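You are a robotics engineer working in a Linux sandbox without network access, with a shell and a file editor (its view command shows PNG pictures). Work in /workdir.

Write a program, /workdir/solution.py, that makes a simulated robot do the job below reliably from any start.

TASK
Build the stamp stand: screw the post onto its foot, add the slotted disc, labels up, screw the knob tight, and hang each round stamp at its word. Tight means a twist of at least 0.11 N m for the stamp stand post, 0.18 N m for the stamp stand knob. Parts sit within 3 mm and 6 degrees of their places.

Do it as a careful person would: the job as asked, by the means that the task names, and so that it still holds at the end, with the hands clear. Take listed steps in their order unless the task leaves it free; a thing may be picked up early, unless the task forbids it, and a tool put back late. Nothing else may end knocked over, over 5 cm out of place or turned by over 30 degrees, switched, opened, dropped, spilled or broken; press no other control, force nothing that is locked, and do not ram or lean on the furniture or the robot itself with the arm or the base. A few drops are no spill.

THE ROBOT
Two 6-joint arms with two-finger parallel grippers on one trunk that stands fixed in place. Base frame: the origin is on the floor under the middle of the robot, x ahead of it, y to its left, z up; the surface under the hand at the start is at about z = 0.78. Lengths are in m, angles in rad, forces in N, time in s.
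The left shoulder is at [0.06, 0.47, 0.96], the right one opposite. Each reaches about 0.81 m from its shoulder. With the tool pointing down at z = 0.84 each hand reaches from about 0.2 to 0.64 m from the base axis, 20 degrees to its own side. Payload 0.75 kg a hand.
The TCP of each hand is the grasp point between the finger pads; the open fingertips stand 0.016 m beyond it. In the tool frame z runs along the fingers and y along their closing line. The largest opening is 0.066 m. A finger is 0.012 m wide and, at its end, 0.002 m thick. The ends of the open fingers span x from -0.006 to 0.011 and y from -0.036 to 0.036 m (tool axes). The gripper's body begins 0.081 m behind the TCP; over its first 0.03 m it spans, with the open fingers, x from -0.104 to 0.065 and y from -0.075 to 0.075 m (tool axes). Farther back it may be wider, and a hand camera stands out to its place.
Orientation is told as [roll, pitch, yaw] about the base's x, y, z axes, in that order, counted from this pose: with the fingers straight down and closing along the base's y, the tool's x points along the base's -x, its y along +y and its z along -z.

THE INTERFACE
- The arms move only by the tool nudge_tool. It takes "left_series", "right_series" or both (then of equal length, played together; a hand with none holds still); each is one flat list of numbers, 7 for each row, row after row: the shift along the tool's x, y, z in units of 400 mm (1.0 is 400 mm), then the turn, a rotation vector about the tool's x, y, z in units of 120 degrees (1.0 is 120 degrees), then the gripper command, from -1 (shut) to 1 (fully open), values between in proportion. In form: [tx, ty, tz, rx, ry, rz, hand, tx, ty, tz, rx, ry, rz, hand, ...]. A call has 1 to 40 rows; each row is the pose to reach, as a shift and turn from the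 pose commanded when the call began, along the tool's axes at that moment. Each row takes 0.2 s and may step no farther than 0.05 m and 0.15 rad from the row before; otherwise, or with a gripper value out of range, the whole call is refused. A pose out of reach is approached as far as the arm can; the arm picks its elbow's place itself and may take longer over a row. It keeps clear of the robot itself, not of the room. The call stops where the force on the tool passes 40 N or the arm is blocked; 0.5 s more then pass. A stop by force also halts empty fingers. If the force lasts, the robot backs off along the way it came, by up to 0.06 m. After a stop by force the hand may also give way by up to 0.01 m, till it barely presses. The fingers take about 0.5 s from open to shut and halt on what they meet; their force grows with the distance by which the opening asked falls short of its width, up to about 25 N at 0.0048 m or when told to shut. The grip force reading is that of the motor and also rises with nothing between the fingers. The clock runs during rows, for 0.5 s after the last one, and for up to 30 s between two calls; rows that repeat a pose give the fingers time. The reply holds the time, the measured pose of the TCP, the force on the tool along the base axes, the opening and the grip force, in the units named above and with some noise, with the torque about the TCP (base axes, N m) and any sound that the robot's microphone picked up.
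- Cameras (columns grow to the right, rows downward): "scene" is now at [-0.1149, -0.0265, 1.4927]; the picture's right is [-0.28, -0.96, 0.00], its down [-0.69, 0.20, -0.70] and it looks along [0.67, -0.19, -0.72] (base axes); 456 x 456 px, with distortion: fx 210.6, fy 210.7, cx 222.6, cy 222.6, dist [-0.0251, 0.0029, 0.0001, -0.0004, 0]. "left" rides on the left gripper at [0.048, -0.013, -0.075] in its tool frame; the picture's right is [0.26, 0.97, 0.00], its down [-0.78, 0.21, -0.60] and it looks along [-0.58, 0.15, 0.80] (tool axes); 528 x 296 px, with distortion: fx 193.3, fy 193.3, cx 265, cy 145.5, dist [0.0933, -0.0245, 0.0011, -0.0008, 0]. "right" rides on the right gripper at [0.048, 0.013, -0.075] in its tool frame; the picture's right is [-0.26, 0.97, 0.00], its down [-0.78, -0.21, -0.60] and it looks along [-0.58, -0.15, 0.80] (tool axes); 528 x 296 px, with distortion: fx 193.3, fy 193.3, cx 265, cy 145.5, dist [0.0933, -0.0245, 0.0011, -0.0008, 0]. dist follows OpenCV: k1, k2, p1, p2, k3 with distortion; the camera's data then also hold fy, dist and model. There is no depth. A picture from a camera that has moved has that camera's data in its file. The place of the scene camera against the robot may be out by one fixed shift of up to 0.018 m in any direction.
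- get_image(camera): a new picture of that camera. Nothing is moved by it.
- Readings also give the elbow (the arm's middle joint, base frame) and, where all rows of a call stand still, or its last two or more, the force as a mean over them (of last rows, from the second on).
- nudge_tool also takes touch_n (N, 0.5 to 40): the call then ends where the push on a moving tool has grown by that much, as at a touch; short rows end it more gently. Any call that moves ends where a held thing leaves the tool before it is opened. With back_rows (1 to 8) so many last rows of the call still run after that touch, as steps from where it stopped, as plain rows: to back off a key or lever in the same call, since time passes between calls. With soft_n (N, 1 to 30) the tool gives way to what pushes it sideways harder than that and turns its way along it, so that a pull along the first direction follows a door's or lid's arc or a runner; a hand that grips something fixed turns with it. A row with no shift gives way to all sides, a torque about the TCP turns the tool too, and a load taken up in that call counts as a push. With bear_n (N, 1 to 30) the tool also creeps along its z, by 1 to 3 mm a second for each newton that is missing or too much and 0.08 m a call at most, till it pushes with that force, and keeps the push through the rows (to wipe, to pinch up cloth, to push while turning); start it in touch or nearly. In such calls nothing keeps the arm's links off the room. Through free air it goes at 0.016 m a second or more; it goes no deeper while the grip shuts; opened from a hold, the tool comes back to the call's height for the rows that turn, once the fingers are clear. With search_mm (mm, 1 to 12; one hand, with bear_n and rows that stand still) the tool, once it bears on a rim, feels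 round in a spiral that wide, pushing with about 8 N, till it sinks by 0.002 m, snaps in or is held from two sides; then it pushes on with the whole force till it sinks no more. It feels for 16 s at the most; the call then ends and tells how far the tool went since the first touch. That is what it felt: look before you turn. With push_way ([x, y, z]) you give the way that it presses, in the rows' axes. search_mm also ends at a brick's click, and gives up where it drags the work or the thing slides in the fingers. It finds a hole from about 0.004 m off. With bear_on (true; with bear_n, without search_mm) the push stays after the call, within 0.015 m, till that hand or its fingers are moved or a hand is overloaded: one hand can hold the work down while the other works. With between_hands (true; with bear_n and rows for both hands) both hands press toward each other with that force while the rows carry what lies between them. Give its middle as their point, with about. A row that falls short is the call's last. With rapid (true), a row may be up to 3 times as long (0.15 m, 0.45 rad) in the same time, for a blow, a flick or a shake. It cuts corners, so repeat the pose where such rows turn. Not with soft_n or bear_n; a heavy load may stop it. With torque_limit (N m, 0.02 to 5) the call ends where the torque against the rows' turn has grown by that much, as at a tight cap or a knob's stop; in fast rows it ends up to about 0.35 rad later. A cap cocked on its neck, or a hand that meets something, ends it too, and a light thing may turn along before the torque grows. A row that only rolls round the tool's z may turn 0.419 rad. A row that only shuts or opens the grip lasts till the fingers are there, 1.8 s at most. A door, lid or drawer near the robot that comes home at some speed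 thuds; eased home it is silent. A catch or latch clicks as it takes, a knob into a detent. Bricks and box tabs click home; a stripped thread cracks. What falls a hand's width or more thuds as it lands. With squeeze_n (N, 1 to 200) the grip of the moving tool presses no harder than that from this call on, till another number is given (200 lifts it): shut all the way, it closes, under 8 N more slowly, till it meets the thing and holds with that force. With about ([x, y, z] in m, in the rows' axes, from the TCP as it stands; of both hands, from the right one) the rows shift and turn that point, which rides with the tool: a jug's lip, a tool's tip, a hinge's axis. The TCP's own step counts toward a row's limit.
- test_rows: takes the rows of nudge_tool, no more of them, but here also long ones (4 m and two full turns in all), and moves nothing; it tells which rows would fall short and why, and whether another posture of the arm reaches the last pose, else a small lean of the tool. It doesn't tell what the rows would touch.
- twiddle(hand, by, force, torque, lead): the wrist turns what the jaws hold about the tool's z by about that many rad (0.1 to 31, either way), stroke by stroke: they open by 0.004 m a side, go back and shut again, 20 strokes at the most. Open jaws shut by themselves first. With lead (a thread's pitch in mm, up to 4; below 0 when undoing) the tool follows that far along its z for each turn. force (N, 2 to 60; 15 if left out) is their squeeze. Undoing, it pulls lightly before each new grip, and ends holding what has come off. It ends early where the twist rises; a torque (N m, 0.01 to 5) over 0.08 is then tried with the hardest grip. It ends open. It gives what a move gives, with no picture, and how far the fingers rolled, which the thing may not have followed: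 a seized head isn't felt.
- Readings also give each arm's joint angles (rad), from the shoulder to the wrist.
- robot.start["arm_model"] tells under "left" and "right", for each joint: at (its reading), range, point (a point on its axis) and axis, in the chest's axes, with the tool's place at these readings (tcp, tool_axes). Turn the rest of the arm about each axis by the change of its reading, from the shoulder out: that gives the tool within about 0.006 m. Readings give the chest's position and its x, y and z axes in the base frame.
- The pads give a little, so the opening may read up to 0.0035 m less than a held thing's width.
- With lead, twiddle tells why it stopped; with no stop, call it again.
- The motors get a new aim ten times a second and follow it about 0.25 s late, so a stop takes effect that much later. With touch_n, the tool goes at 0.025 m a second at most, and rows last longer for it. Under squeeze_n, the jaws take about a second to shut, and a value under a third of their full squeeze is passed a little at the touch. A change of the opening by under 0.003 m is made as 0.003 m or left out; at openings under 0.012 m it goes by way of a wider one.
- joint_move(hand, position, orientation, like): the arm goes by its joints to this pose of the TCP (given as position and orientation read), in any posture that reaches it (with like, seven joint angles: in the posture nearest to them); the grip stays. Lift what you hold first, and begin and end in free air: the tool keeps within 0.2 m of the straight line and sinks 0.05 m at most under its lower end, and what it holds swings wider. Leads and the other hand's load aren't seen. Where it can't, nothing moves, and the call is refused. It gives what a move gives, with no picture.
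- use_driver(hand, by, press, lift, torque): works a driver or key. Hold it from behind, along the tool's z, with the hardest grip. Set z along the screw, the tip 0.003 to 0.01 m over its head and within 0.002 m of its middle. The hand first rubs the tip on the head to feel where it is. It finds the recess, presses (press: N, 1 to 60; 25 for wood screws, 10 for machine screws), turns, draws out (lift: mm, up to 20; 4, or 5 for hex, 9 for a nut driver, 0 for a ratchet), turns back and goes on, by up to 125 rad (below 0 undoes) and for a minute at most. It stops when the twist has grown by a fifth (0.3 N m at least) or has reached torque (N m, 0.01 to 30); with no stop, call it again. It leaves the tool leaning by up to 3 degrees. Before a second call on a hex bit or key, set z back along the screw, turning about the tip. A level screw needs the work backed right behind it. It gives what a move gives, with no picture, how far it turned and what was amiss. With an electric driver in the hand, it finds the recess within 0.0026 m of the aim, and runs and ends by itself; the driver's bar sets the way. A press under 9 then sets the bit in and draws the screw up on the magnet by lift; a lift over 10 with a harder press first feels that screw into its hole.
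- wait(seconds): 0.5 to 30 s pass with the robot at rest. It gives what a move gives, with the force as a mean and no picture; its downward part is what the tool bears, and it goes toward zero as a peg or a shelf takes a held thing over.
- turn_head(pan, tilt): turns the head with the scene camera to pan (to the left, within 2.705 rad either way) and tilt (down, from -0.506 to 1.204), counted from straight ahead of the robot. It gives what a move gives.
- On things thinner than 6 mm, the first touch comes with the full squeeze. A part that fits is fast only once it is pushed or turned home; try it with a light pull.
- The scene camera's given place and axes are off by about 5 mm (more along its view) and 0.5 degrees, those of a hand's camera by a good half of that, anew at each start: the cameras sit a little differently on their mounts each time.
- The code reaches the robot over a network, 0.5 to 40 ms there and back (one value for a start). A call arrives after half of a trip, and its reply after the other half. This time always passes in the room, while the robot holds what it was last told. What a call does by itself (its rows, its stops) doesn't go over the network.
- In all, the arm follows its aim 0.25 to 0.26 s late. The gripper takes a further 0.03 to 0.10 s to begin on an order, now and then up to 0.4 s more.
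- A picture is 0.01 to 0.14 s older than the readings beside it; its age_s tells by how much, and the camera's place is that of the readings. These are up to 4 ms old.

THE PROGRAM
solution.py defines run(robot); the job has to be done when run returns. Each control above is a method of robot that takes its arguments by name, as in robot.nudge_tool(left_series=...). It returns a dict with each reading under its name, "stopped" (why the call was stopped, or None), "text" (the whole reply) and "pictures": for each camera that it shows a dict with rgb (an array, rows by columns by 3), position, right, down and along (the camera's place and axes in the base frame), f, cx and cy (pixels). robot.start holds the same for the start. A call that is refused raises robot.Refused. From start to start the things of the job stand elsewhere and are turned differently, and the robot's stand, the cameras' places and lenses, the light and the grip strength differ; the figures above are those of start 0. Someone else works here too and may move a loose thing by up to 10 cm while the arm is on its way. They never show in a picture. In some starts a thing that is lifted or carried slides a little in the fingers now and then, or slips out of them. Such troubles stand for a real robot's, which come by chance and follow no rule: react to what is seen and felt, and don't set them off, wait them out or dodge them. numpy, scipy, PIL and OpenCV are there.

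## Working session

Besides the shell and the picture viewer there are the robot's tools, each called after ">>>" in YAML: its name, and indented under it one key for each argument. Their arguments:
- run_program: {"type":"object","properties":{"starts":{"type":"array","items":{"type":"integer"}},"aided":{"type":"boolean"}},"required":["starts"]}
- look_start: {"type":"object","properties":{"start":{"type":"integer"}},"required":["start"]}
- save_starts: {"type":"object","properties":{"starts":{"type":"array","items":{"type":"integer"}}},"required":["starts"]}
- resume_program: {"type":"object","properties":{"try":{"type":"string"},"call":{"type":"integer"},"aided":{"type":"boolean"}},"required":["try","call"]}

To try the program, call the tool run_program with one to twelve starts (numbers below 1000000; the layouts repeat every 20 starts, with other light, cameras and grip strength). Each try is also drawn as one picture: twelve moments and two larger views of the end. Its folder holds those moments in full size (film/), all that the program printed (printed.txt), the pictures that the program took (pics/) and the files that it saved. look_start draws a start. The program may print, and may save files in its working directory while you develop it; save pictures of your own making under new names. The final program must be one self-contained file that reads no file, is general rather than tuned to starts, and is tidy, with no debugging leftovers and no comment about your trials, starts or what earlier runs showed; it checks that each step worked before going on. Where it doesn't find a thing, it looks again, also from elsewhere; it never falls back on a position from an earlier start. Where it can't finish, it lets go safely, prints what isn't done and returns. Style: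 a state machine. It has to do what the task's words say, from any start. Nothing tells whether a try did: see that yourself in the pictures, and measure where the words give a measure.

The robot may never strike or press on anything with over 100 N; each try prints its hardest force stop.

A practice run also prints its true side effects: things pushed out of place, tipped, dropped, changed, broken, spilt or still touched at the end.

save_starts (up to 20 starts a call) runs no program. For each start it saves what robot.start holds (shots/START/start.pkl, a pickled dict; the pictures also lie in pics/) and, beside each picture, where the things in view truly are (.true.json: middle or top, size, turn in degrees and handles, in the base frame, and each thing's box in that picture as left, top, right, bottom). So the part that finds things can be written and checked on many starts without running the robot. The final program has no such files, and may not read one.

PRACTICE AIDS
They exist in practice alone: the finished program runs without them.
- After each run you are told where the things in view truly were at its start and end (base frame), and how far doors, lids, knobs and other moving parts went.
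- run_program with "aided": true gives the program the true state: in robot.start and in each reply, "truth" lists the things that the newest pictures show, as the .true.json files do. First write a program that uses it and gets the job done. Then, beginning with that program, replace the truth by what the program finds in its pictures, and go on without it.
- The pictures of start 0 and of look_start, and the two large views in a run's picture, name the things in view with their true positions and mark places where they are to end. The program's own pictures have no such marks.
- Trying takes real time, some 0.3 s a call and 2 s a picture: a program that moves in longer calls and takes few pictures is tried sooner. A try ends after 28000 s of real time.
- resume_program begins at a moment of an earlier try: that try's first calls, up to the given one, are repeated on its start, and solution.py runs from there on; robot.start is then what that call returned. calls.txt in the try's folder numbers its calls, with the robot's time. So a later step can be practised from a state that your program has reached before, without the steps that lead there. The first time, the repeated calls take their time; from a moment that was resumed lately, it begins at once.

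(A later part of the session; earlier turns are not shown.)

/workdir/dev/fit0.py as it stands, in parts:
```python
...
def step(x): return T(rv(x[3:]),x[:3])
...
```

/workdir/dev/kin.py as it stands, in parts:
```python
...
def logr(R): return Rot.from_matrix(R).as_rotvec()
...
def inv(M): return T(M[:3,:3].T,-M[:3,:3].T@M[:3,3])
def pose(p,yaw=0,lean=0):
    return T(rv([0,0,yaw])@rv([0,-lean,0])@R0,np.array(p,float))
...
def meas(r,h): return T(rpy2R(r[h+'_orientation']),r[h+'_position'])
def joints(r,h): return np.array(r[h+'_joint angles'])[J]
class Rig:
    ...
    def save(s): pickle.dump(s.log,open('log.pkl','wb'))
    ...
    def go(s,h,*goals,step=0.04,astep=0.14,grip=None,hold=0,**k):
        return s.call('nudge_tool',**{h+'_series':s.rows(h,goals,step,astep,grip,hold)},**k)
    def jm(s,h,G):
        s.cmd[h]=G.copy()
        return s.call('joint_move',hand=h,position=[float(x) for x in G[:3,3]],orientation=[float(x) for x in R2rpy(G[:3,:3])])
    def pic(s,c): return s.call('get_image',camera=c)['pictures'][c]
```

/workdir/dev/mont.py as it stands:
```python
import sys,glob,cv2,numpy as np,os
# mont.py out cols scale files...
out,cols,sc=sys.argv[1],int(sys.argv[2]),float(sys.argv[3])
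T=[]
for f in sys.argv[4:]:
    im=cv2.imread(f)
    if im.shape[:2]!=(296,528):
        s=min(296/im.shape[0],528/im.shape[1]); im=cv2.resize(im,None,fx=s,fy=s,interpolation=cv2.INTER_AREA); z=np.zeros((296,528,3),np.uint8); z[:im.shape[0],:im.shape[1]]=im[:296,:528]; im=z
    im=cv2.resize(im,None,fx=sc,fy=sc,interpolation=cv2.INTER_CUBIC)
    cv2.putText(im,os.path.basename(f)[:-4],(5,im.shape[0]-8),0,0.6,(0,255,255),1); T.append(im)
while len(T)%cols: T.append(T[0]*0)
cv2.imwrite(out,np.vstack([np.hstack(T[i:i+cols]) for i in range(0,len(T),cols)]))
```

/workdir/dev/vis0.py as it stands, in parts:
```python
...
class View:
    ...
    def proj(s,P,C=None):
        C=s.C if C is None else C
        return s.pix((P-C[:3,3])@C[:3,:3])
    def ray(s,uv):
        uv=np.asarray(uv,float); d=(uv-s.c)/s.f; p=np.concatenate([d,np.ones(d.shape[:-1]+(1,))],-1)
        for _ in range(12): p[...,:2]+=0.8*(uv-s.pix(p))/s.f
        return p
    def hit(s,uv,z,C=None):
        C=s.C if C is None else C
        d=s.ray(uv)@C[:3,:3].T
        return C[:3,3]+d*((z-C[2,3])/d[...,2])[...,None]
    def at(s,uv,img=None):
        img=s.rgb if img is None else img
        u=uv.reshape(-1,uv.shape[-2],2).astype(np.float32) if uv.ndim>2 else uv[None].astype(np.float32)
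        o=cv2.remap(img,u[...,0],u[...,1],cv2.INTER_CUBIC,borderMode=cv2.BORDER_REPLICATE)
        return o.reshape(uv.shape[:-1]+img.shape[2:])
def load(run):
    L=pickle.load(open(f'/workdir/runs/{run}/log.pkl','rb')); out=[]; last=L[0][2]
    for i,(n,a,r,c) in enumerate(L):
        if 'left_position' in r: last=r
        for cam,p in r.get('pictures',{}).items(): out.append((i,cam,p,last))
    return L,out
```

```bash
cd /workdir/dev; cat > t7.py <<'E'
from fit0 import *
np.set_printoptions(precision=1,suppress=True,linewidth=220)
L,P=load('005_start0')
seen={}
for run in ['005_start0','005_start4','005_start6','005_start15']:
  for n,a,r,c in load(run)[0]:
    for t in r.get('truth',[]):
        if not('stamp' in t['name'] and 'rubber' not in t['name']) and run=='005_start0': seen[t['name']]=t
for t in seen.values(): print(t)
i,cam,p,r=[x for x in P if x[1]=='right'][13]
v=View(p); X=inv(meas(r,'right'))@v.C; print(r['right_opening'],X[:3,3]*1000)
for uv in [(194.4,115.5),(203.8,131),(333,79),(333.5,100)]: print(v.hit(np.array(uv),0.016,X)*1000)
for uv,y in [((170,250),-.033),((400,220),.033)]:
    d=v.ray(np.array(uv,float))@X[:3,:3].T; print((X[:3,3]+d*(y-X[1,3])/d[1])*1000)
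print([(x[3]['right_opening']) for x in P if x[1]=='right'][13:21])
for s in range(20):
    st=pickle.load(open(f'/workdir/shots/{s}/start.pkl','rb'))
    print(s,*[((inv(meas(st,h))@View(st['pictures'][h]).C)[:3,3]*1000, (inv(meas(st,h))@View(st['pictures'][h]).C)[:3,2].round(2).tolist(),st['pictures'][h]['f']) for h in('left','right')],st['pictures']['scene']['f'],st['pictures']['scene']['rgb'].shape,st['pictures']['left']['rgb'].shape) if s%3==0 else 0
E
python3 t7.py
cd /workdir; cat > solution.py <<'E'
import sys; sys.path.insert(0,'/workdir/dev')
from kin import *
def run(robot):
    g=Rig(robot)
    try:
        g.go('left',pose([0.30,0.25,1.08],-0.6))
        g.jm('right',pose([0.30,-0.03,1.02],0))
        g.jm('left',pose([0.30,0.17,1.08],-np.pi/2,0.9))
        for yaw in [0,0.8,np.pi/2,2.4,np.pi]:
            g.go('right',pose([0.30,-0.03,1.02],yaw),hold=1); g.pic('left')
            if yaw in(0,np.pi/2): g.pic('scene')
        g.go('right',pose([0.30,-0.03,1.02],0),grip=-0.3,hold=2); g.pic('left')
        g.go('left',pose([0.30,0.3,1.08],-0.6))
        for r in [0.56,0.58,0.59,0.60,0.61]:
            G=pose([0.06+r*np.cos(1.1),-0.47+r*np.sin(1.1),0.85],1.1); P=inv(g.cmd['right'])@G
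            print(r,robot.test_rows(right_series=list(np.r_[P[:3,3]/0.4,logr(P[:3,:3])/np.radians(120),1]))['text'])
        g.go('right',pose([0.30,-0.15,0.98],0.8),grip=1)
        for p,yaw,lean in [([0.33,-0.17,0.87],0.8,0.6),([0.31,-0.195,0.845],0.8,0.6),([0.33,-0.17,0.93],0.8,0.6),([0.43,-0.335,0.95],0.3,0.6),([0.445,-0.335,0.895],0.3,0.6),([0.445,-0.335,0.895],0.3,0.),([0.42,-0.3,0.95],0.3,0.6),([0.33,0.05,0.96],1.1,0.6),([0.33,0.09,0.94],1.1,0.6)]:
            g.go('right',pose(p,yaw,lean),hold=2); g.pic('right')
    finally: g.save()
E
```

```text
{'name': 'slotted disc', 'centre': [0.351, -0.49, 0.79], 'size': [0.168, 0.167, 0.02], 'yaw': -37.0, 'tilt': 0, 'foot_top_z': [0.78, 0.8]}
{'name': 'rubber stamp', 'centre': [0.54, -0.34, 0.817], 'size': [0.06, 0.03, 0.075], 'yaw': -90.0, 'tilt': 0, 'foot_top_z': [0.78, 0.855]}
{'name': 'blunt pencil', 'centre': [0.546, -0.503, 0.784], 'size': [0.174, 0.008, 0.007], 'yaw': -91.0, 'tilt': 0, 'foot_top_z': [0.78, 0.787]}
{'name': 'badge slot punch lever', 'centre': [0.619, -0.14, 0.893], 'handles': [[0.608, -0.14, 0.936]], 'moves': 'turns', 'axis': [0.0, -1.0, 0.0], 'pivot': [0.66, -0.14, 0.83], 'now': -0.0, 'shut_open': [0.0, 50.0]}
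{'name': 'seal embosser lever', 'centre': [0.609, 0.01, 0.899], 'handles': [[0.588, 0.01, 0.959]], 'moves': 'turns', 'axis': [0.0, -1.0, 0.0], 'pivot': [0.66, 0.01, 0.83], 'now': -0.0, 'shut_open': [0.0, 50.0]}
{'name': 'seal embosser', 'centre': [0.595, 0.01, 0.824], 'size': [0.135, 0.19, 0.088], 'yaw': -90.0, 'tilt': 0, 'foot_top_z': [0.78, 0.868]}
{'name': 'ink pad', 'centre': [0.585, 0.19, 0.788], 'size': [0.11, 0.144, 0.016], 'yaw': -90.0, 'tilt': 0, 'foot_top_z': [0.78, 0.796]}
0.066 [ 47.4  13.8 -74.4]
[ 10.5 -33.8  16. ]
[  0.6 -33.3  16. ]
[11.2 36.3 16. ]
[ 0.8 36.1 16. ]
[ -8.7 -33.  -42.2]
[ -0.2  33.  -47.5]
[0.066, 0.05, 0.033, 0.023, 0.013, 0.0, 0.066, 0.066]
0 (array([ 48.6, -13.4, -74.2]), [-0.58, 0.15, 0.8], 193.3) (array([ 47.7,  13.8, -74.5]), [-0.58, -0.15, 0.8], 193.3) 210.6 (456, 456, 3) (296, 528, 3)
3 (array([ 47.9, -12.9, -74.3]), [-0.58, 0.15, 0.8], 193.3) (array([ 49.3,  13. , -74.4]), [-0.58, -0.15, 0.8], 193.3) 216.4 (456, 456, 3) (296, 528, 3)
6 (array([ 47.3, -12.9, -74.3]), [-0.58, 0.15, 0.8], 193.3) (array([ 49.7,  12.6, -74.3]), [-0.58, -0.15, 0.8], 193.3) 243.4 (456, 456, 3) (296, 528, 3)
9 (array([ 47.7, -13.1, -73.9]), [-0.58, 0.15, 0.8], 193.3) (array([ 49.6,  12.9, -74.3]), [-0.58, -0.15, 0.8], 193.3) 218.5 (456, 456, 3) (296, 528, 3)
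12 (array([ 48. , -12.4, -74.1]), [-0.58, 0.15, 0.8], 193.3) (array([ 48.4,  11.2, -74.4]), [-0.58, -0.15, 0.8], 193.3) 197.9 (456, 456, 3) (296, 528, 3)
15 (array([ 48. , -12.3, -74.3]), [-0.58, 0.15, 0.8], 193.3) (array([ 47.6,  11.8, -73.3]), [-0.58, -0.15, 0.8], 193.3) 197.3 (456, 456, 3) (296, 528, 3)
18 (array([ 48.9, -12.4, -74. ]), [-0.58, 0.15, 0.8], 193.3) (array([ 46.8,  12.2, -74.2]), [-0.58, -0.15, 0.8], 193.3) 187.8 (456, 456, 3) (296, 528, 3)
```

>>> run_program:
  starts: [0]

```text
start 0: the program ran to its end; ended at 41 s after 42 calls; force stops 0; side effects: none; picture: runs/006_start0/film.png
truly, at the start (base frame, m): stamp stand foot middle [0.334, -0.17, 0.797], turned 91.0 degrees; slotted disc middle [0.351, -0.49, 0.79], turned -37.0 degrees; void stamp middle [0.305, -0.077, 0.814], turned -112.0 degrees; rush stamp middle [0.382, -0.266, 0.814], turned -115.0 degrees; due stamp middle [0.387, 0.038, 0.814], turned -161.0 degrees; posted stamp middle [0.268, -0.319, 0.814], turned -77.0 degrees; sent stamp middle [0.383, -0.026, 0.814], turned -148.0 degrees; copy stamp middle [0.46, -0.331, 0.814], turned -96.0 degrees; audit stamp middle [0.268, 0.042, 0.814], turned -114.0 degrees; draft stamp middle [0.366, -0.321, 0.814], turned -105.0 degrees; final stamp middle [0.309, -0.013, 0.814], turned -56.0 degrees; credit stamp middle [0.328, 0.072, 0.814], turned 27.0 degrees; stamp stand post middle [0.356, 0.121, 0.838], turned -62.0 degrees; stamp stand knob middle [0.305, 0.129, 0.789], turned -114.0 degrees; rubber stamp middle [0.54, -0.34, 0.817], turned -90.0 degrees; rubber stamp middle [0.54, -0.26, 0.817], turned -94.0 degrees
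truly, at the end (base frame, m): stamp stand foot middle [0.334, -0.17, 0.797], turned 91.0 degrees; slotted disc middle [0.351, -0.49, 0.79], turned -37.0 degrees; void stamp middle [0.305, -0.077, 0.814], turned -112.0 degrees; rush stamp middle [0.382, -0.266, 0.814], turned -115.0 degrees; due stamp middle [0.387, 0.038, 0.814], turned -161.0 degrees; posted stamp middle [0.268, -0.319, 0.814], turned -77.0 degrees; sent stamp middle [0.383, -0.026, 0.814], turned -148.0 degrees; copy stamp middle [0.46, -0.331, 0.814], turned -96.0 degrees; audit stamp middle [0.268, 0.042, 0.814], turned -114.0 degrees; draft stamp middle [0.366, -0.321, 0.814], turned -105.0 degrees; final stamp middle [0.309, -0.013, 0.814], turned -56.0 degrees; credit stamp middle [0.328, 0.072, 0.814], turned 27.0 degrees; stamp stand post middle [0.356, 0.121, 0.838], turned -62.0 degrees; stamp stand knob middle [0.305, 0.129, 0.789], turned -114.0 degrees; seal embosser lever middle [0.609, 0.01, 0.899], turned to -0.0 degrees (shut 0.0, open 50.0); ink pad middle [0.585, 0.19, 0.788], turned -90.0 degrees
truly, parts that move: seal embosser lever turns from 0 (shut) to 50 (open) degrees: -0 at the start, -0 to -0 on the way, -0 at the end; badge slot punch lever turns from 0 (shut) to 50 (open) degrees: -0 at the start, -0 to -0 on the way, -0 at the end
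0.56 every row is in reach
0.58 every row is in reach
0.59 every row is in reach
0.6 every row is in reach
0.61 right hand would fall short: row 1 (row 1: the arm is stretched; short by 0.025 m and 0.14 rad; no clear posture reaches the last pose from here; it does with the tool turned by [0.506, 0.157, 0.0] rad about the base axes)
```

```bash
cd /workdir; rm -f v/a.png; python3 dev/mont.py v/a.png 4 0.85 $(ls runs/006_start0/pics/*left.png | tail -6 | sed -n '1p;3p;5p') $(ls runs/006_start0/pics/*right.png | tail -9)
```

```text
(no output)
```

View /workdir/v/a.png

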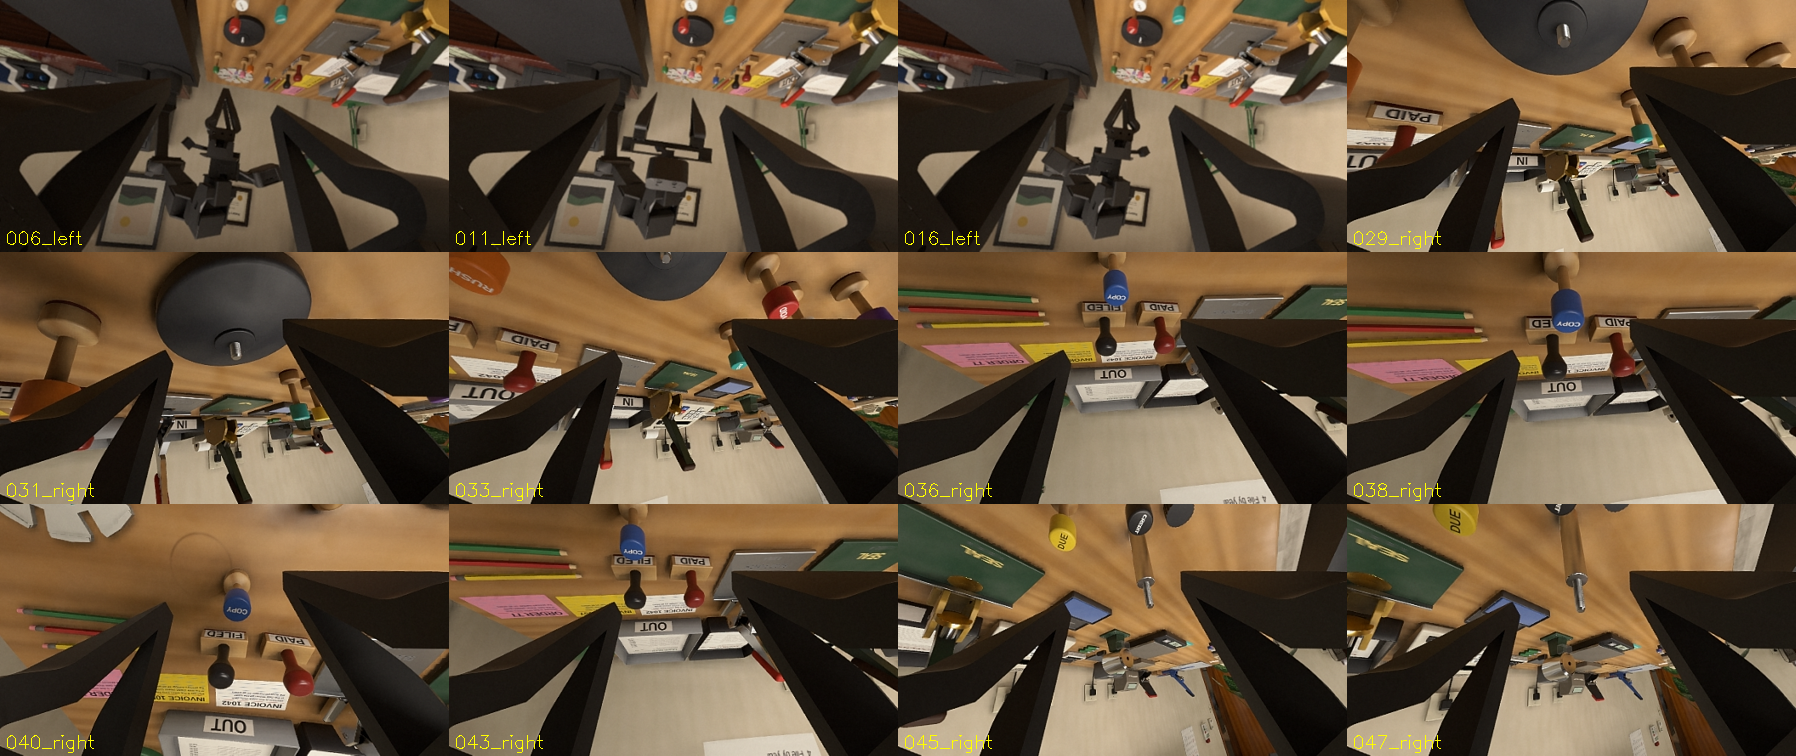

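```bash
cd /workdir/dev; cat > t8.py <<'E'
from fit0 import *
L,P=load('006_start0')
def rect(v,o,ex,ez,xr,zr,s,C=None,gam=0.6,grid=0.01):
    xs=np.arange(*xr,s); zs=np.arange(*zr,s); X,Z=np.meshgrid(xs,zs)
    im=v.at(v.proj(o+X[...,None]*ex+Z[...,None]*ez,C)).clip(0,255)
    im=(255*(im/255)**gam).astype(np.uint8)[...,::-1].copy()
    for x in np.arange(np.ceil(xr[0]/grid),xr[1]/grid):
        u=int(round((x*grid-xr[0])/s)); im[::3,min(u,im.shape[1]-1)]=(0,0,255) if x==0 else (0,120,0)
    for z in np.arange(np.ceil(zr[0]/grid),zr[1]/grid):
        u=int(round((z*grid-zr[0])/s)); im[min(u,im.shape[0]-1),::3]=(0,0,255) if z==0 else (0,120,0)
    return im
if __name__=='__main__':
    Lp=[p for p in P if p[1]=='left']; T_=[]
    for k,ax in [(1,0),(3,1),(5,0)]:
        i,c,p,r=Lp[k]; M=meas(r,'right'); v=View(p)
        T_.append(rect(v,M[:3,3],M[:3,ax],M[:3,2],(-.14,.14),(-.22,.04),0.0005,grid=0.02))
    cv2.imwrite('../v/a.png',np.hstack(T_))
E
python3 t8.py
```

```text
(no output)
```

View /workdir/v/a.png

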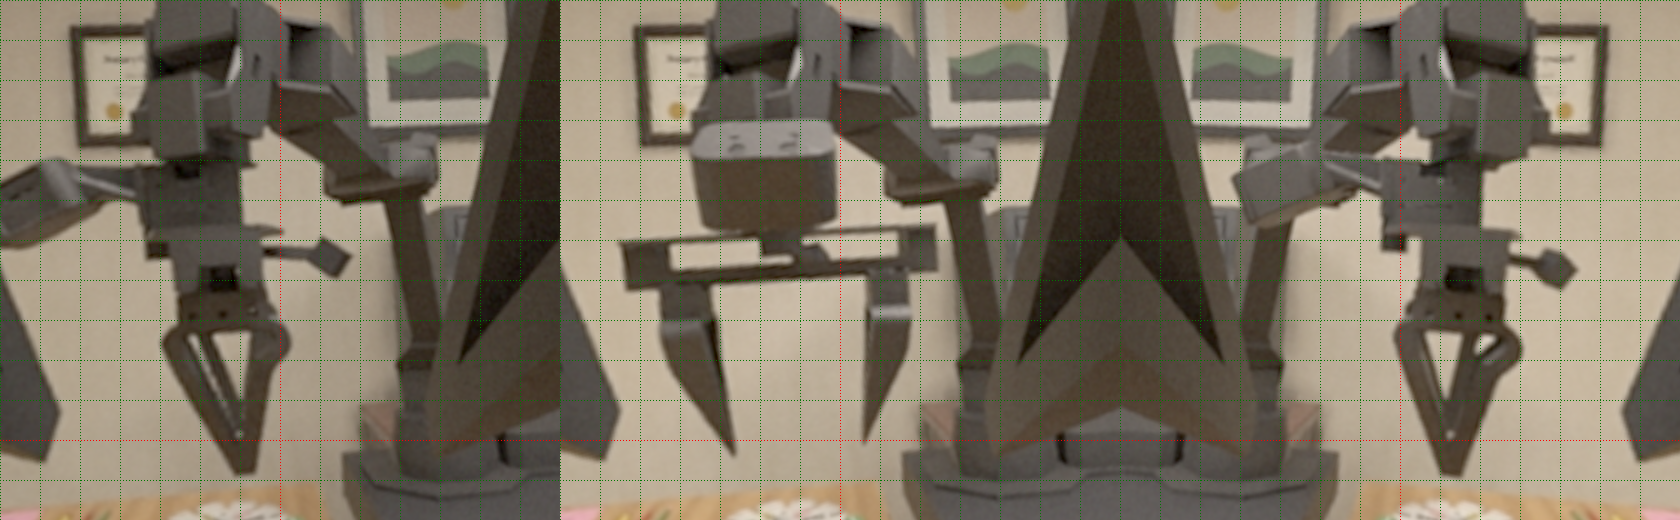

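```bash
cd /workdir/dev; cat > t9.py <<'E'
from t8 import *
R=[p for p in P if p[1]=='right']; st=L[0][2]; k=Kin(st,'right')
X=step(np.array([-4.6,-1.2,3.,4.6,-2.9,0.1])*1e-3)@inv(meas(st,'right'))@View(st['pictures']['right']).C
off=np.array([16.4,10.7,-15.7,-35.7,56.6,3.7])*1e-3
T_=[]
for j,c,xr,zr in [(2,(.334,-.17),(-.07,.07),(-.06,.03)),(2,(.382,-.266),(-.04,.04),(-.09,.02)),(5,(.46,-.331),(-.04,.04),(-.09,.02)),(8,(.356,.121),(-.03,.03),(-.13,.02))]:
    i,cam,p,r=R[j]; v=View(p); C=k.fk(k.ik(meas(r,'right'),joints(r,'right'))+off)@X
    o=np.array([c[0]-.004,c[1],.78]); d=o-C[:3,3]; el=np.degrees(np.arctan2(-d[2],np.hypot(*d[:2]))); d[2]=0; d/=np.linalg.norm(d); print(el)
    im=rect(v,o,np.cross(d,[0,0,1]),np.array([0,0,-1.]),xr,zr,0.0002,C,0.7); T_.append(np.pad(im,((750-im.shape[0],0),(0,0),(0,0))))
cv2.imwrite('../v/a.png',np.hstack(T_))
E
python3 t9.py
```

```text
41.086406544872474
36.082948493178215
57.50859349181494
52.4111285645752
```

View /workdir/v/a.png

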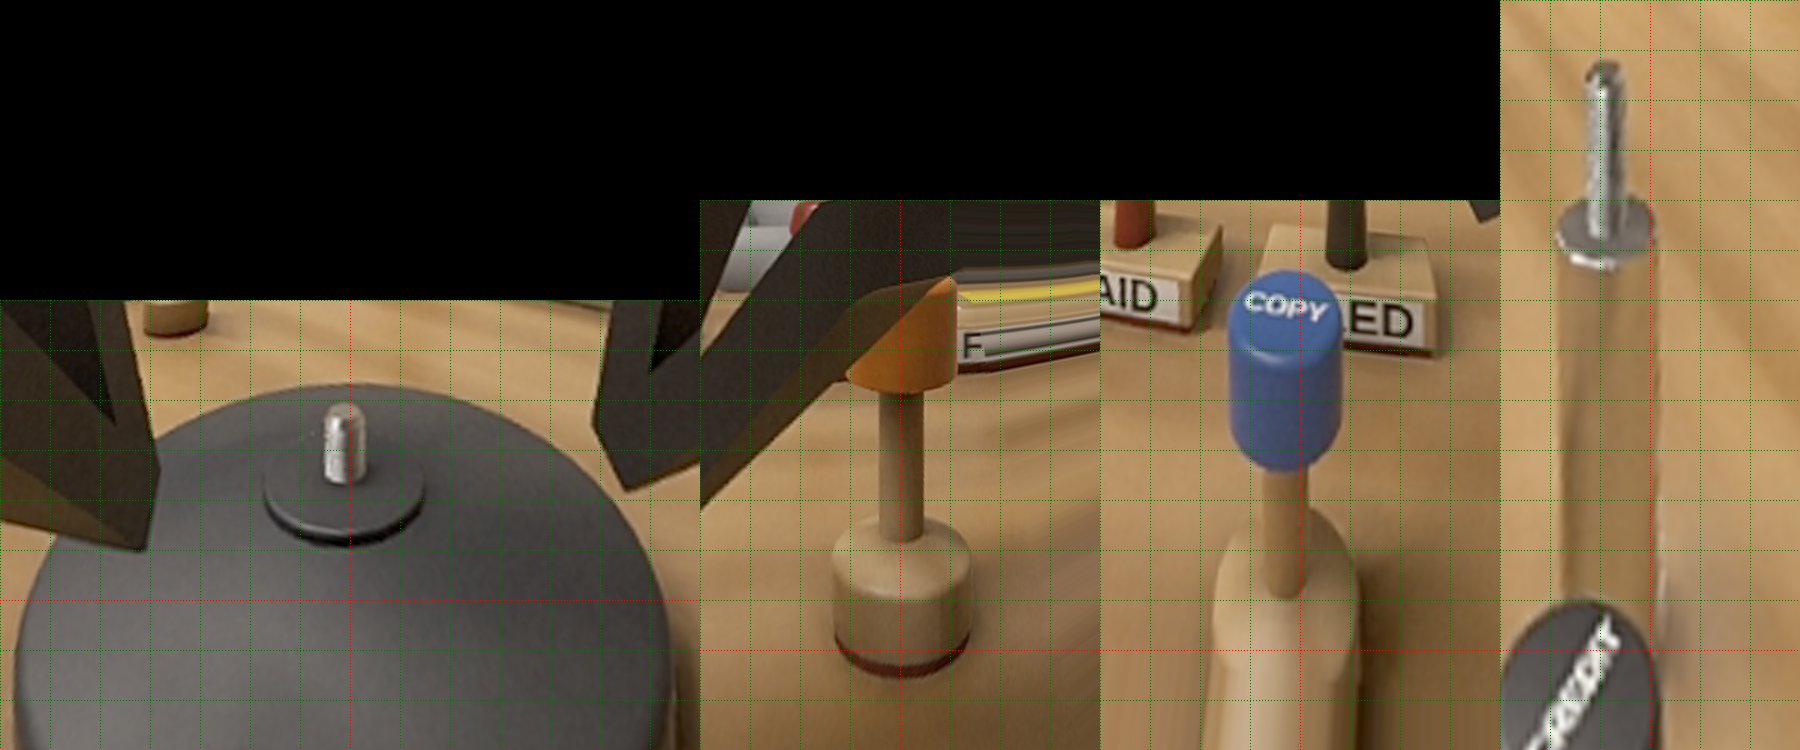

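```bash
cd /workdir; ls; ls dev runs; cat dev/kin.py
```

```text
dev
pics
runs
shots
solution.py
start0
tab.py
v
dev:
__pycache__
an1.py
crop.py
discobs.pkl
fit0.py
kin.py
mont.py
t1.py
t2.py
t3.py
t4.py
t5.py
t6.py
t7.py
t8.py
t9.py
vis0.py

runs:
002_start1
003_start0
004_start0
004_start20
005_start0
005_start15
005_start4
005_start6
006_start0
import numpy as np, pickle, time
from scipy.spatial.transform import Rotation as Rot
R0=np.diag([-1.,1,-1])
J=[0,1,3,4,5,6]
def rv(v): return Rot.from_rotvec(v).as_matrix()
def logr(R): return Rot.from_matrix(R).as_rotvec()
def T(R,p):
    M=np.eye(4); M[:3,:3]=R; M[:3,3]=p; return M
def rpy2R(o): return Rot.from_euler('xyz',o).as_matrix()@R0
def R2rpy(R): return Rot.from_matrix(R@R0).as_euler('xyz')
def inv(M): return T(M[:3,:3].T,-M[:3,:3].T@M[:3,3])
def pose(p,yaw=0,lean=0):
    return T(rv([0,0,yaw])@rv([0,-lean,0])@R0,np.array(p,float))
def ortho(R):
    u,_,v=np.linalg.svd(R); return u@v
class Kin:
    def __init__(s,start,hand):
        m=start['arm_model'][hand]; c=np.array(start['chest position'])
        c=np.array([0,0,.96])
        s.at=np.array(m['at'])[J]; s.pt=np.array(m['point'])[J]+c; s.ax=np.array(m['axis'])[J]
        s.ax/=np.linalg.norm(s.ax,axis=1)[:,None]
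        s.rng=np.array(m['range'])[J]
        s.M=T(ortho(np.array(m['tool_axes']).T),np.array(m['tcp'])+c)
    def chain(s,q):
        A=np.eye(4); ax=[];pt=[]
        for i in range(6):
            ax.append(A[:3,:3]@s.ax[i]); pt.append(A[:3,:3]@s.pt[i]+A[:3,3])
            R=rv(s.ax[i]*(q[i]-s.at[i])); A=A@T(R,s.pt[i]-R@s.pt[i])
        return A@s.M,np.array(ax),np.array(pt)
    def fk(s,q): return s.chain(q)[0]
    def jac(s,q):
        M,ax,pt=s.chain(q)
        return M,np.vstack([np.cross(ax,M[:3,3]-pt).T,ax.T])
    def ik(s,G,q):
        q=np.array(q,float)
        for _ in range(50):
            M,Jm=s.jac(q)
            e=np.r_[G[:3,3]-M[:3,3],logr(G[:3,:3]@M[:3,:3].T)]
            if np.abs(e).max()<1e-6: break
            d=np.linalg.solve(Jm.T@Jm+1e-6*np.eye(6),Jm.T@e)
            q+=d*min(1,0.3/np.abs(d).max())
        return q
def meas(r,h): return T(rpy2R(r[h+'_orientation']),r[h+'_position'])
def joints(r,h): return np.array(r[h+'_joint angles'])[J]
class Rig:
    def __init__(s,robot):
        s.robot=robot; s.r=robot.start; s.log=[('start',{},robot.start,None)]
        s.kin={h:Kin(robot.start,h) for h in('left','right')}
        s.cmd={h:meas(s.r,h) for h in s.kin}; s.grip={h:1. for h in s.kin}
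    def call(s,name,**k):
        r=getattr(s.robot,name)(**k)
        if 'left_position' in r: s.r=r
        s.log.append((name,k,r,{h:s.cmd[h].copy() for h in s.cmd}))
        if r.get('stopped'): print('STOP',name,r['stopped'])
        return r
    def save(s): pickle.dump(s.log,open('log.pkl','wb'))
    def rows(s,h,goals,step=0.04,astep=0.14,grip=None,hold=0):
        C=s.cmd[h]; prev=C; out=[]
        g=s.grip[h] if grip is None else grip
        for G in goals:
            d=G[:3,3]-prev[:3,3]; w=logr(prev[:3,:3].T@G[:3,:3])
            n=max(1,int(np.ceil(max(np.linalg.norm(d)/step,np.linalg.norm(w)/astep))))
            for i in range(1,n+1):
                P=inv(C)@T(prev[:3,:3]@rv(w*i/n),prev[:3,3]+d*i/n)
                out.append(np.r_[P[:3,3]/0.4,logr(P[:3,:3])/np.radians(120),g])
            prev=G
        out+= [out[-1]]*hold
        s.cmd[h]=prev.copy(); s.grip[h]=g
        return [float(x) for r in out for x in r]
    def go(s,h,*goals,step=0.04,astep=0.14,grip=None,hold=0,**k):
        return s.call('nudge_tool',**{h+'_series':s.rows(h,goals,step,astep,grip,hold)},**k)
    def jm(s,h,G):
        s.cmd[h]=G.copy()
        return s.call('joint_move',hand=h,position=[float(x) for x in G[:3,3]],orientation=[float(x) for x in R2rpy(G[:3,:3])])
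    def pic(s,c): return s.call('get_image',camera=c)['pictures'][c]
```

```bash
cd /workdir; cat dev/vis0.py; cat dev/fit0.py
```

```text
import sys; sys.path.insert(0,'/workdir/dev')
from kin import *
import cv2
class View:
    def __init__(s,pic):
        s.rgb=pic['rgb'].astype(np.float32); s.h,s.w=s.rgb.shape[:2]
        s.f=np.array([pic['f'],pic.get('fy',pic['f'])]); s.c=np.array([pic['cx'],pic['cy']]); s.k=np.array(pic.get('dist',np.zeros(5)),float)
        s.C=T(ortho(np.array([pic['right'],pic['down'],pic['along']]).T),pic['position'])
    def pix(s,P):
        z=np.maximum(P[...,2],1e-3); x=P[...,0]/z; y=P[...,1]/z
        r2=np.minimum(x*x+y*y,3.5); k=s.k; g=1+r2*(k[0]+r2*(k[1]+r2*k[4]))
        return np.stack([x*g+2*k[2]*x*y+k[3]*(r2+2*x*x),y*g+k[2]*(r2+2*y*y)+2*k[3]*x*y],-1)*s.f+s.c
    def proj(s,P,C=None):
        C=s.C if C is None else C
        return s.pix((P-C[:3,3])@C[:3,:3])
    def ray(s,uv):
        uv=np.asarray(uv,float); d=(uv-s.c)/s.f; p=np.concatenate([d,np.ones(d.shape[:-1]+(1,))],-1)
        for _ in range(12): p[...,:2]+=0.8*(uv-s.pix(p))/s.f
        return p
    def hit(s,uv,z,C=None):
        C=s.C if C is None else C
        d=s.ray(uv)@C[:3,:3].T
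        return C[:3,3]+d*((z-C[2,3])/d[...,2])[...,None]
    def at(s,uv,img=None):
        img=s.rgb if img is None else img
        u=uv.reshape(-1,uv.shape[-2],2).astype(np.float32) if uv.ndim>2 else uv[None].astype(np.float32)
        o=cv2.remap(img,u[...,0],u[...,1],cv2.INTER_CUBIC,borderMode=cv2.BORDER_REPLICATE)
        return o.reshape(uv.shape[:-1]+img.shape[2:])
def load(run):
    L=pickle.load(open(f'/workdir/runs/{run}/log.pkl','rb')); out=[]; last=L[0][2]
    for i,(n,a,r,c) in enumerate(L):
        if 'left_position' in r: last=r
        for cam,p in r.get('pictures',{}).items(): out.append((i,cam,p,last))
    return L,out
from vis0 import *
def step(x): return T(rv(x[3:]),x[:3])
def seg(a,b,n):
    a=np.array(a,float);b=np.array(b,float); t=((np.arange(n)+.5)/n)[:,None]
    return a+(b-a)*t, np.tile((b-a)/np.linalg.norm(b-a),(n,1))
def circle(r,z,ang):
    c,s=np.cos(ang),np.sin(ang)
    return np.stack([r*c,r*s,0*c+z],1),np.stack([-s,c,0*c],1)
def seen_past(P,eye,r,z0,z1):
    "True where the sight line from eye to P misses the cylinder r, z0..z1"
    d=eye-P; dz=np.where(np.abs(d[:,2])<1e-9,1e-9,d[:,2])
    a=(z0-P[:,2])/dz; b=(z1-P[:,2])/dz
    lo=np.clip(np.minimum(a,b),0,1); hi=np.clip(np.maximum(a,b),0,1)
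    t=np.clip(-(P[:,:2]*d[:,:2]).sum(1)/(d[:,:2]**2).sum(1),lo,hi)
    return (hi<=lo)|(np.linalg.norm(P[:,:2]+t[:,None]*d[:,:2],axis=1)>r)
G=dict(t=4.2,ra=24.15,rb=56.1,hw=5.95,s0=62.05,sw=5.55,hub=13.,hubz=20.,hole=4.25,rim=84.,lipz=5.6)
def disc_edges(eye,G=G):
    g={k:v*1e-3 for k,v in G.items()}; t=g['t']; P=[];D=[];K=[]
    def add(pd,k,R=np.eye(3)): P.append(pd[0]@R.T);D.append(pd[1]@R.T);K.extend([k]*len(pd[0]))
    for i in range(10):
        R=rv([0,0,i*np.pi/5]); e=R.T@eye; ra,rb,hw,s0,sw=g['ra'],g['rb'],g['hw'],g['s0'],g['sw']
        add(seg([ra+.002,-hw,t],[rb-.002,-hw,t],5),0,R); add(seg([rb-.002,hw,t],[ra+.002,hw,t],5),0,R)
        add(seg([rb,-hw+.002,t],[rb,hw-.002,t],2),0,R); add(seg([ra,hw-.002,t],[ra,-hw+.002,t],2),0,R)
        if e[0]<0.061: add(seg([s0,-sw+.002,t],[s0,sw-.002,t],2),1,R)
        if e[1]>0.0053: add(seg([s0+.002,sw,t],[.077,sw,t],4),1,R)
        if e[1]<-0.0053: add(seg([.077,-sw,t],[s0+.002,-sw,t],4),1,R)
        a=np.pi/10+np.array([-.15,-.07,.07,.15]); pd=circle(g['rim'],g['lipz'],a)
        if e[:2]@[np.cos(np.pi/10),np.sin(np.pi/10)]<0.07: add(pd,2,R)
    P=np.vstack(P);D=np.vstack(D);K=np.array(K)
    ok=seen_past(P,eye,0.014,0,0.021)
    a=np.arange(24)*np.pi/12
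    h=circle(g['hub'],g['hubz'],a); o=circle(g['hole'],g['hubz'],a[::2])
    return np.vstack([P,h[0],o[0]]),np.vstack([D,h[1],o[1]]),np.r_[K,[3]*24,[4]*12],np.r_[ok,[True]*36]
def peaks(v,uv,n,k):
    s=np.arange(-k-1.5,k+1.51,0.5); t=np.stack([-n[:,1],n[:,0]],1)
    pr=sum(v.at((uv+o*t)[:,None]+s[None,:,None]*n[:,None]) for o in(-0.8,0,0.8))/3
    g=np.linalg.norm(pr[:,2:]-pr[:,:-2],axis=2); s=s[1:-1]
    a,b,c=g[:,:-2],g[:,1:-1],g[:,2:]
    ok=(b>=a)&(b>c)&(b>6)
    off=s[1:-1]+0.5*np.clip(0.5*(a-c)/np.minimum(a-2*b+c,-1e-6),-1,1)
    return off,np.where(ok,b,0)
def match(v,O,model,k,mask=None):
    "O object in camera"
    eye=inv(O)[:3,3]; P,D,K,ok=model(eye)
    Pc=P@O[:3,:3].T+O[:3,3]; uv=v.pix(Pc); t=v.pix(Pc+1e-4*D@O[:3,:3].T)-uv; t/=np.linalg.norm(t,axis=1)[:,None]+1e-12
    n=np.stack([t[:,1],-t[:,0]],1)
    ok=ok&(Pc[:,2]>0.02)&(uv[:,0]>3)&(uv[:,0]<v.w-4)&(uv[:,1]>3)&(uv[:,1]<v.h-4)
    if mask is not None: ok[ok]=~mask[uv[ok,1].round().astype(int),uv[ok,0].round().astype(int)]
    idx=np.nonzero(ok)[0]
    if len(idx)<5: return idx[:0],uv[:0],n[:0],P[:0],np.zeros(0)
    off,g=peaks(v,uv[idx],n[idx],k)
    sc=np.sqrt(g)*np.exp(-0.5*(off/(0.6*k))**2); j=sc.argmax(1); r=np.arange(len(idx)); good=sc[r,j]>0
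    idx=idx[good]; return idx,uv[idx]+off[r,j][good][:,None]*n[idx],n[idx],P[idx],g[r,j][good]
def resid(v,O,P,m,n): return ((v.pix(P@O[:3,:3].T+O[:3,3])-m)*n).sum(1)
def fit(v,O,model,sig,ks=(10,7,5,3,2,1.5),mask=None):
    O0=O.copy(); x=np.zeros(6); sig=np.array(sig)
    for k in ks:
        idx,m,n,P,g=match(v,O0@step(x),model,k,mask)
        if len(idx)<8: return None
        for it in range(4):
            r=resid(v,O0@step(x),P,m,n)
            Jm=np.stack([(resid(v,O0@step(x+1e-5*e),P,m,n)-r)/1e-5 for e in np.eye(6)],1)
            c=max(0.3,k/3/(1+it*0.5)); w=1/(1+(r/c)**2)/c**2
            H=Jm.T@(Jm*w[:,None])+np.diag(1/sig**2)
            x-=np.linalg.solve(H,Jm.T@(w*r)+x/sig**2)
    return dict(O=O0@step(x),H=H,idx=idx,m=m,n=n,r=r,P=P)
def finger_mask(v,opening,side):
    return cv2.dilate(cv2.morphologyEx((v.rgb.max(2)<62).astype(np.uint8),cv2.MORPH_OPEN,np.ones((13,13))),np.ones((7,7)))>0
def draw(v,items,sc=3):
    im=cv2.resize(v.rgb.astype(np.uint8)[...,::-1],None,fx=sc,fy=sc,interpolation=cv2.INTER_CUBIC)
    for O,model in items:
        P,D,K,ok=model(inv(O)[:3,3]); uv=v.pix(P[ok]@O[:3,:3].T+O[:3,3])
        for u in uv: cv2.circle(im,tuple(np.round(((u+.5)*sc-.5)*16).astype(int)),20,(0,255,0),-1,cv2.LINE_AA,4)
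    return im
def find_disc(v,c0,z=0.784,span=0.16):
    g=np.arange(-span,span,0.002); X,Y=np.meshgrid(g,g)
    uv=v.proj(np.stack([c0[0]+X,c0[1]+Y,0*X+z],-1)); im=v.at(uv)+1
    ok=(uv[...,0]>0)&(uv[...,0]<v.w)&(uv[...,1]>0)&(uv[...,1]<v.h)&(im.max(2)>60)
    grey=np.clip((0.42-(im.max(2)-im.min(2))/im.max(2))*8,-1,1)*ok
    k=np.arange(-50,51)*0.002; kx,ky=np.meshgrid(k,k); r=np.hypot(kx,ky); a=np.arctan2(ky,kx)
    A=cv2.filter2D(grey,-1,((r<0.08)*1.-((r>0.088)&(r<0.1))*1.).astype(np.float32),borderType=0)
    ring=((r>0.026)&(r<0.08))
    B=cv2.filter2D(grey,-1,(ring*np.cos(10*a)).astype(np.float32),borderType=0)+1j*cv2.filter2D(grey,-1,(ring*np.sin(10*a)).astype(np.float32),borderType=0)
    S=A+2*np.abs(B); i,j=np.unravel_index(S.argmax(),S.shape)
    return T(rv([0,0,np.angle(-B[i,j])/10]),[c0[0]+g[j],c0[1]+g[i],z-0.004])
```

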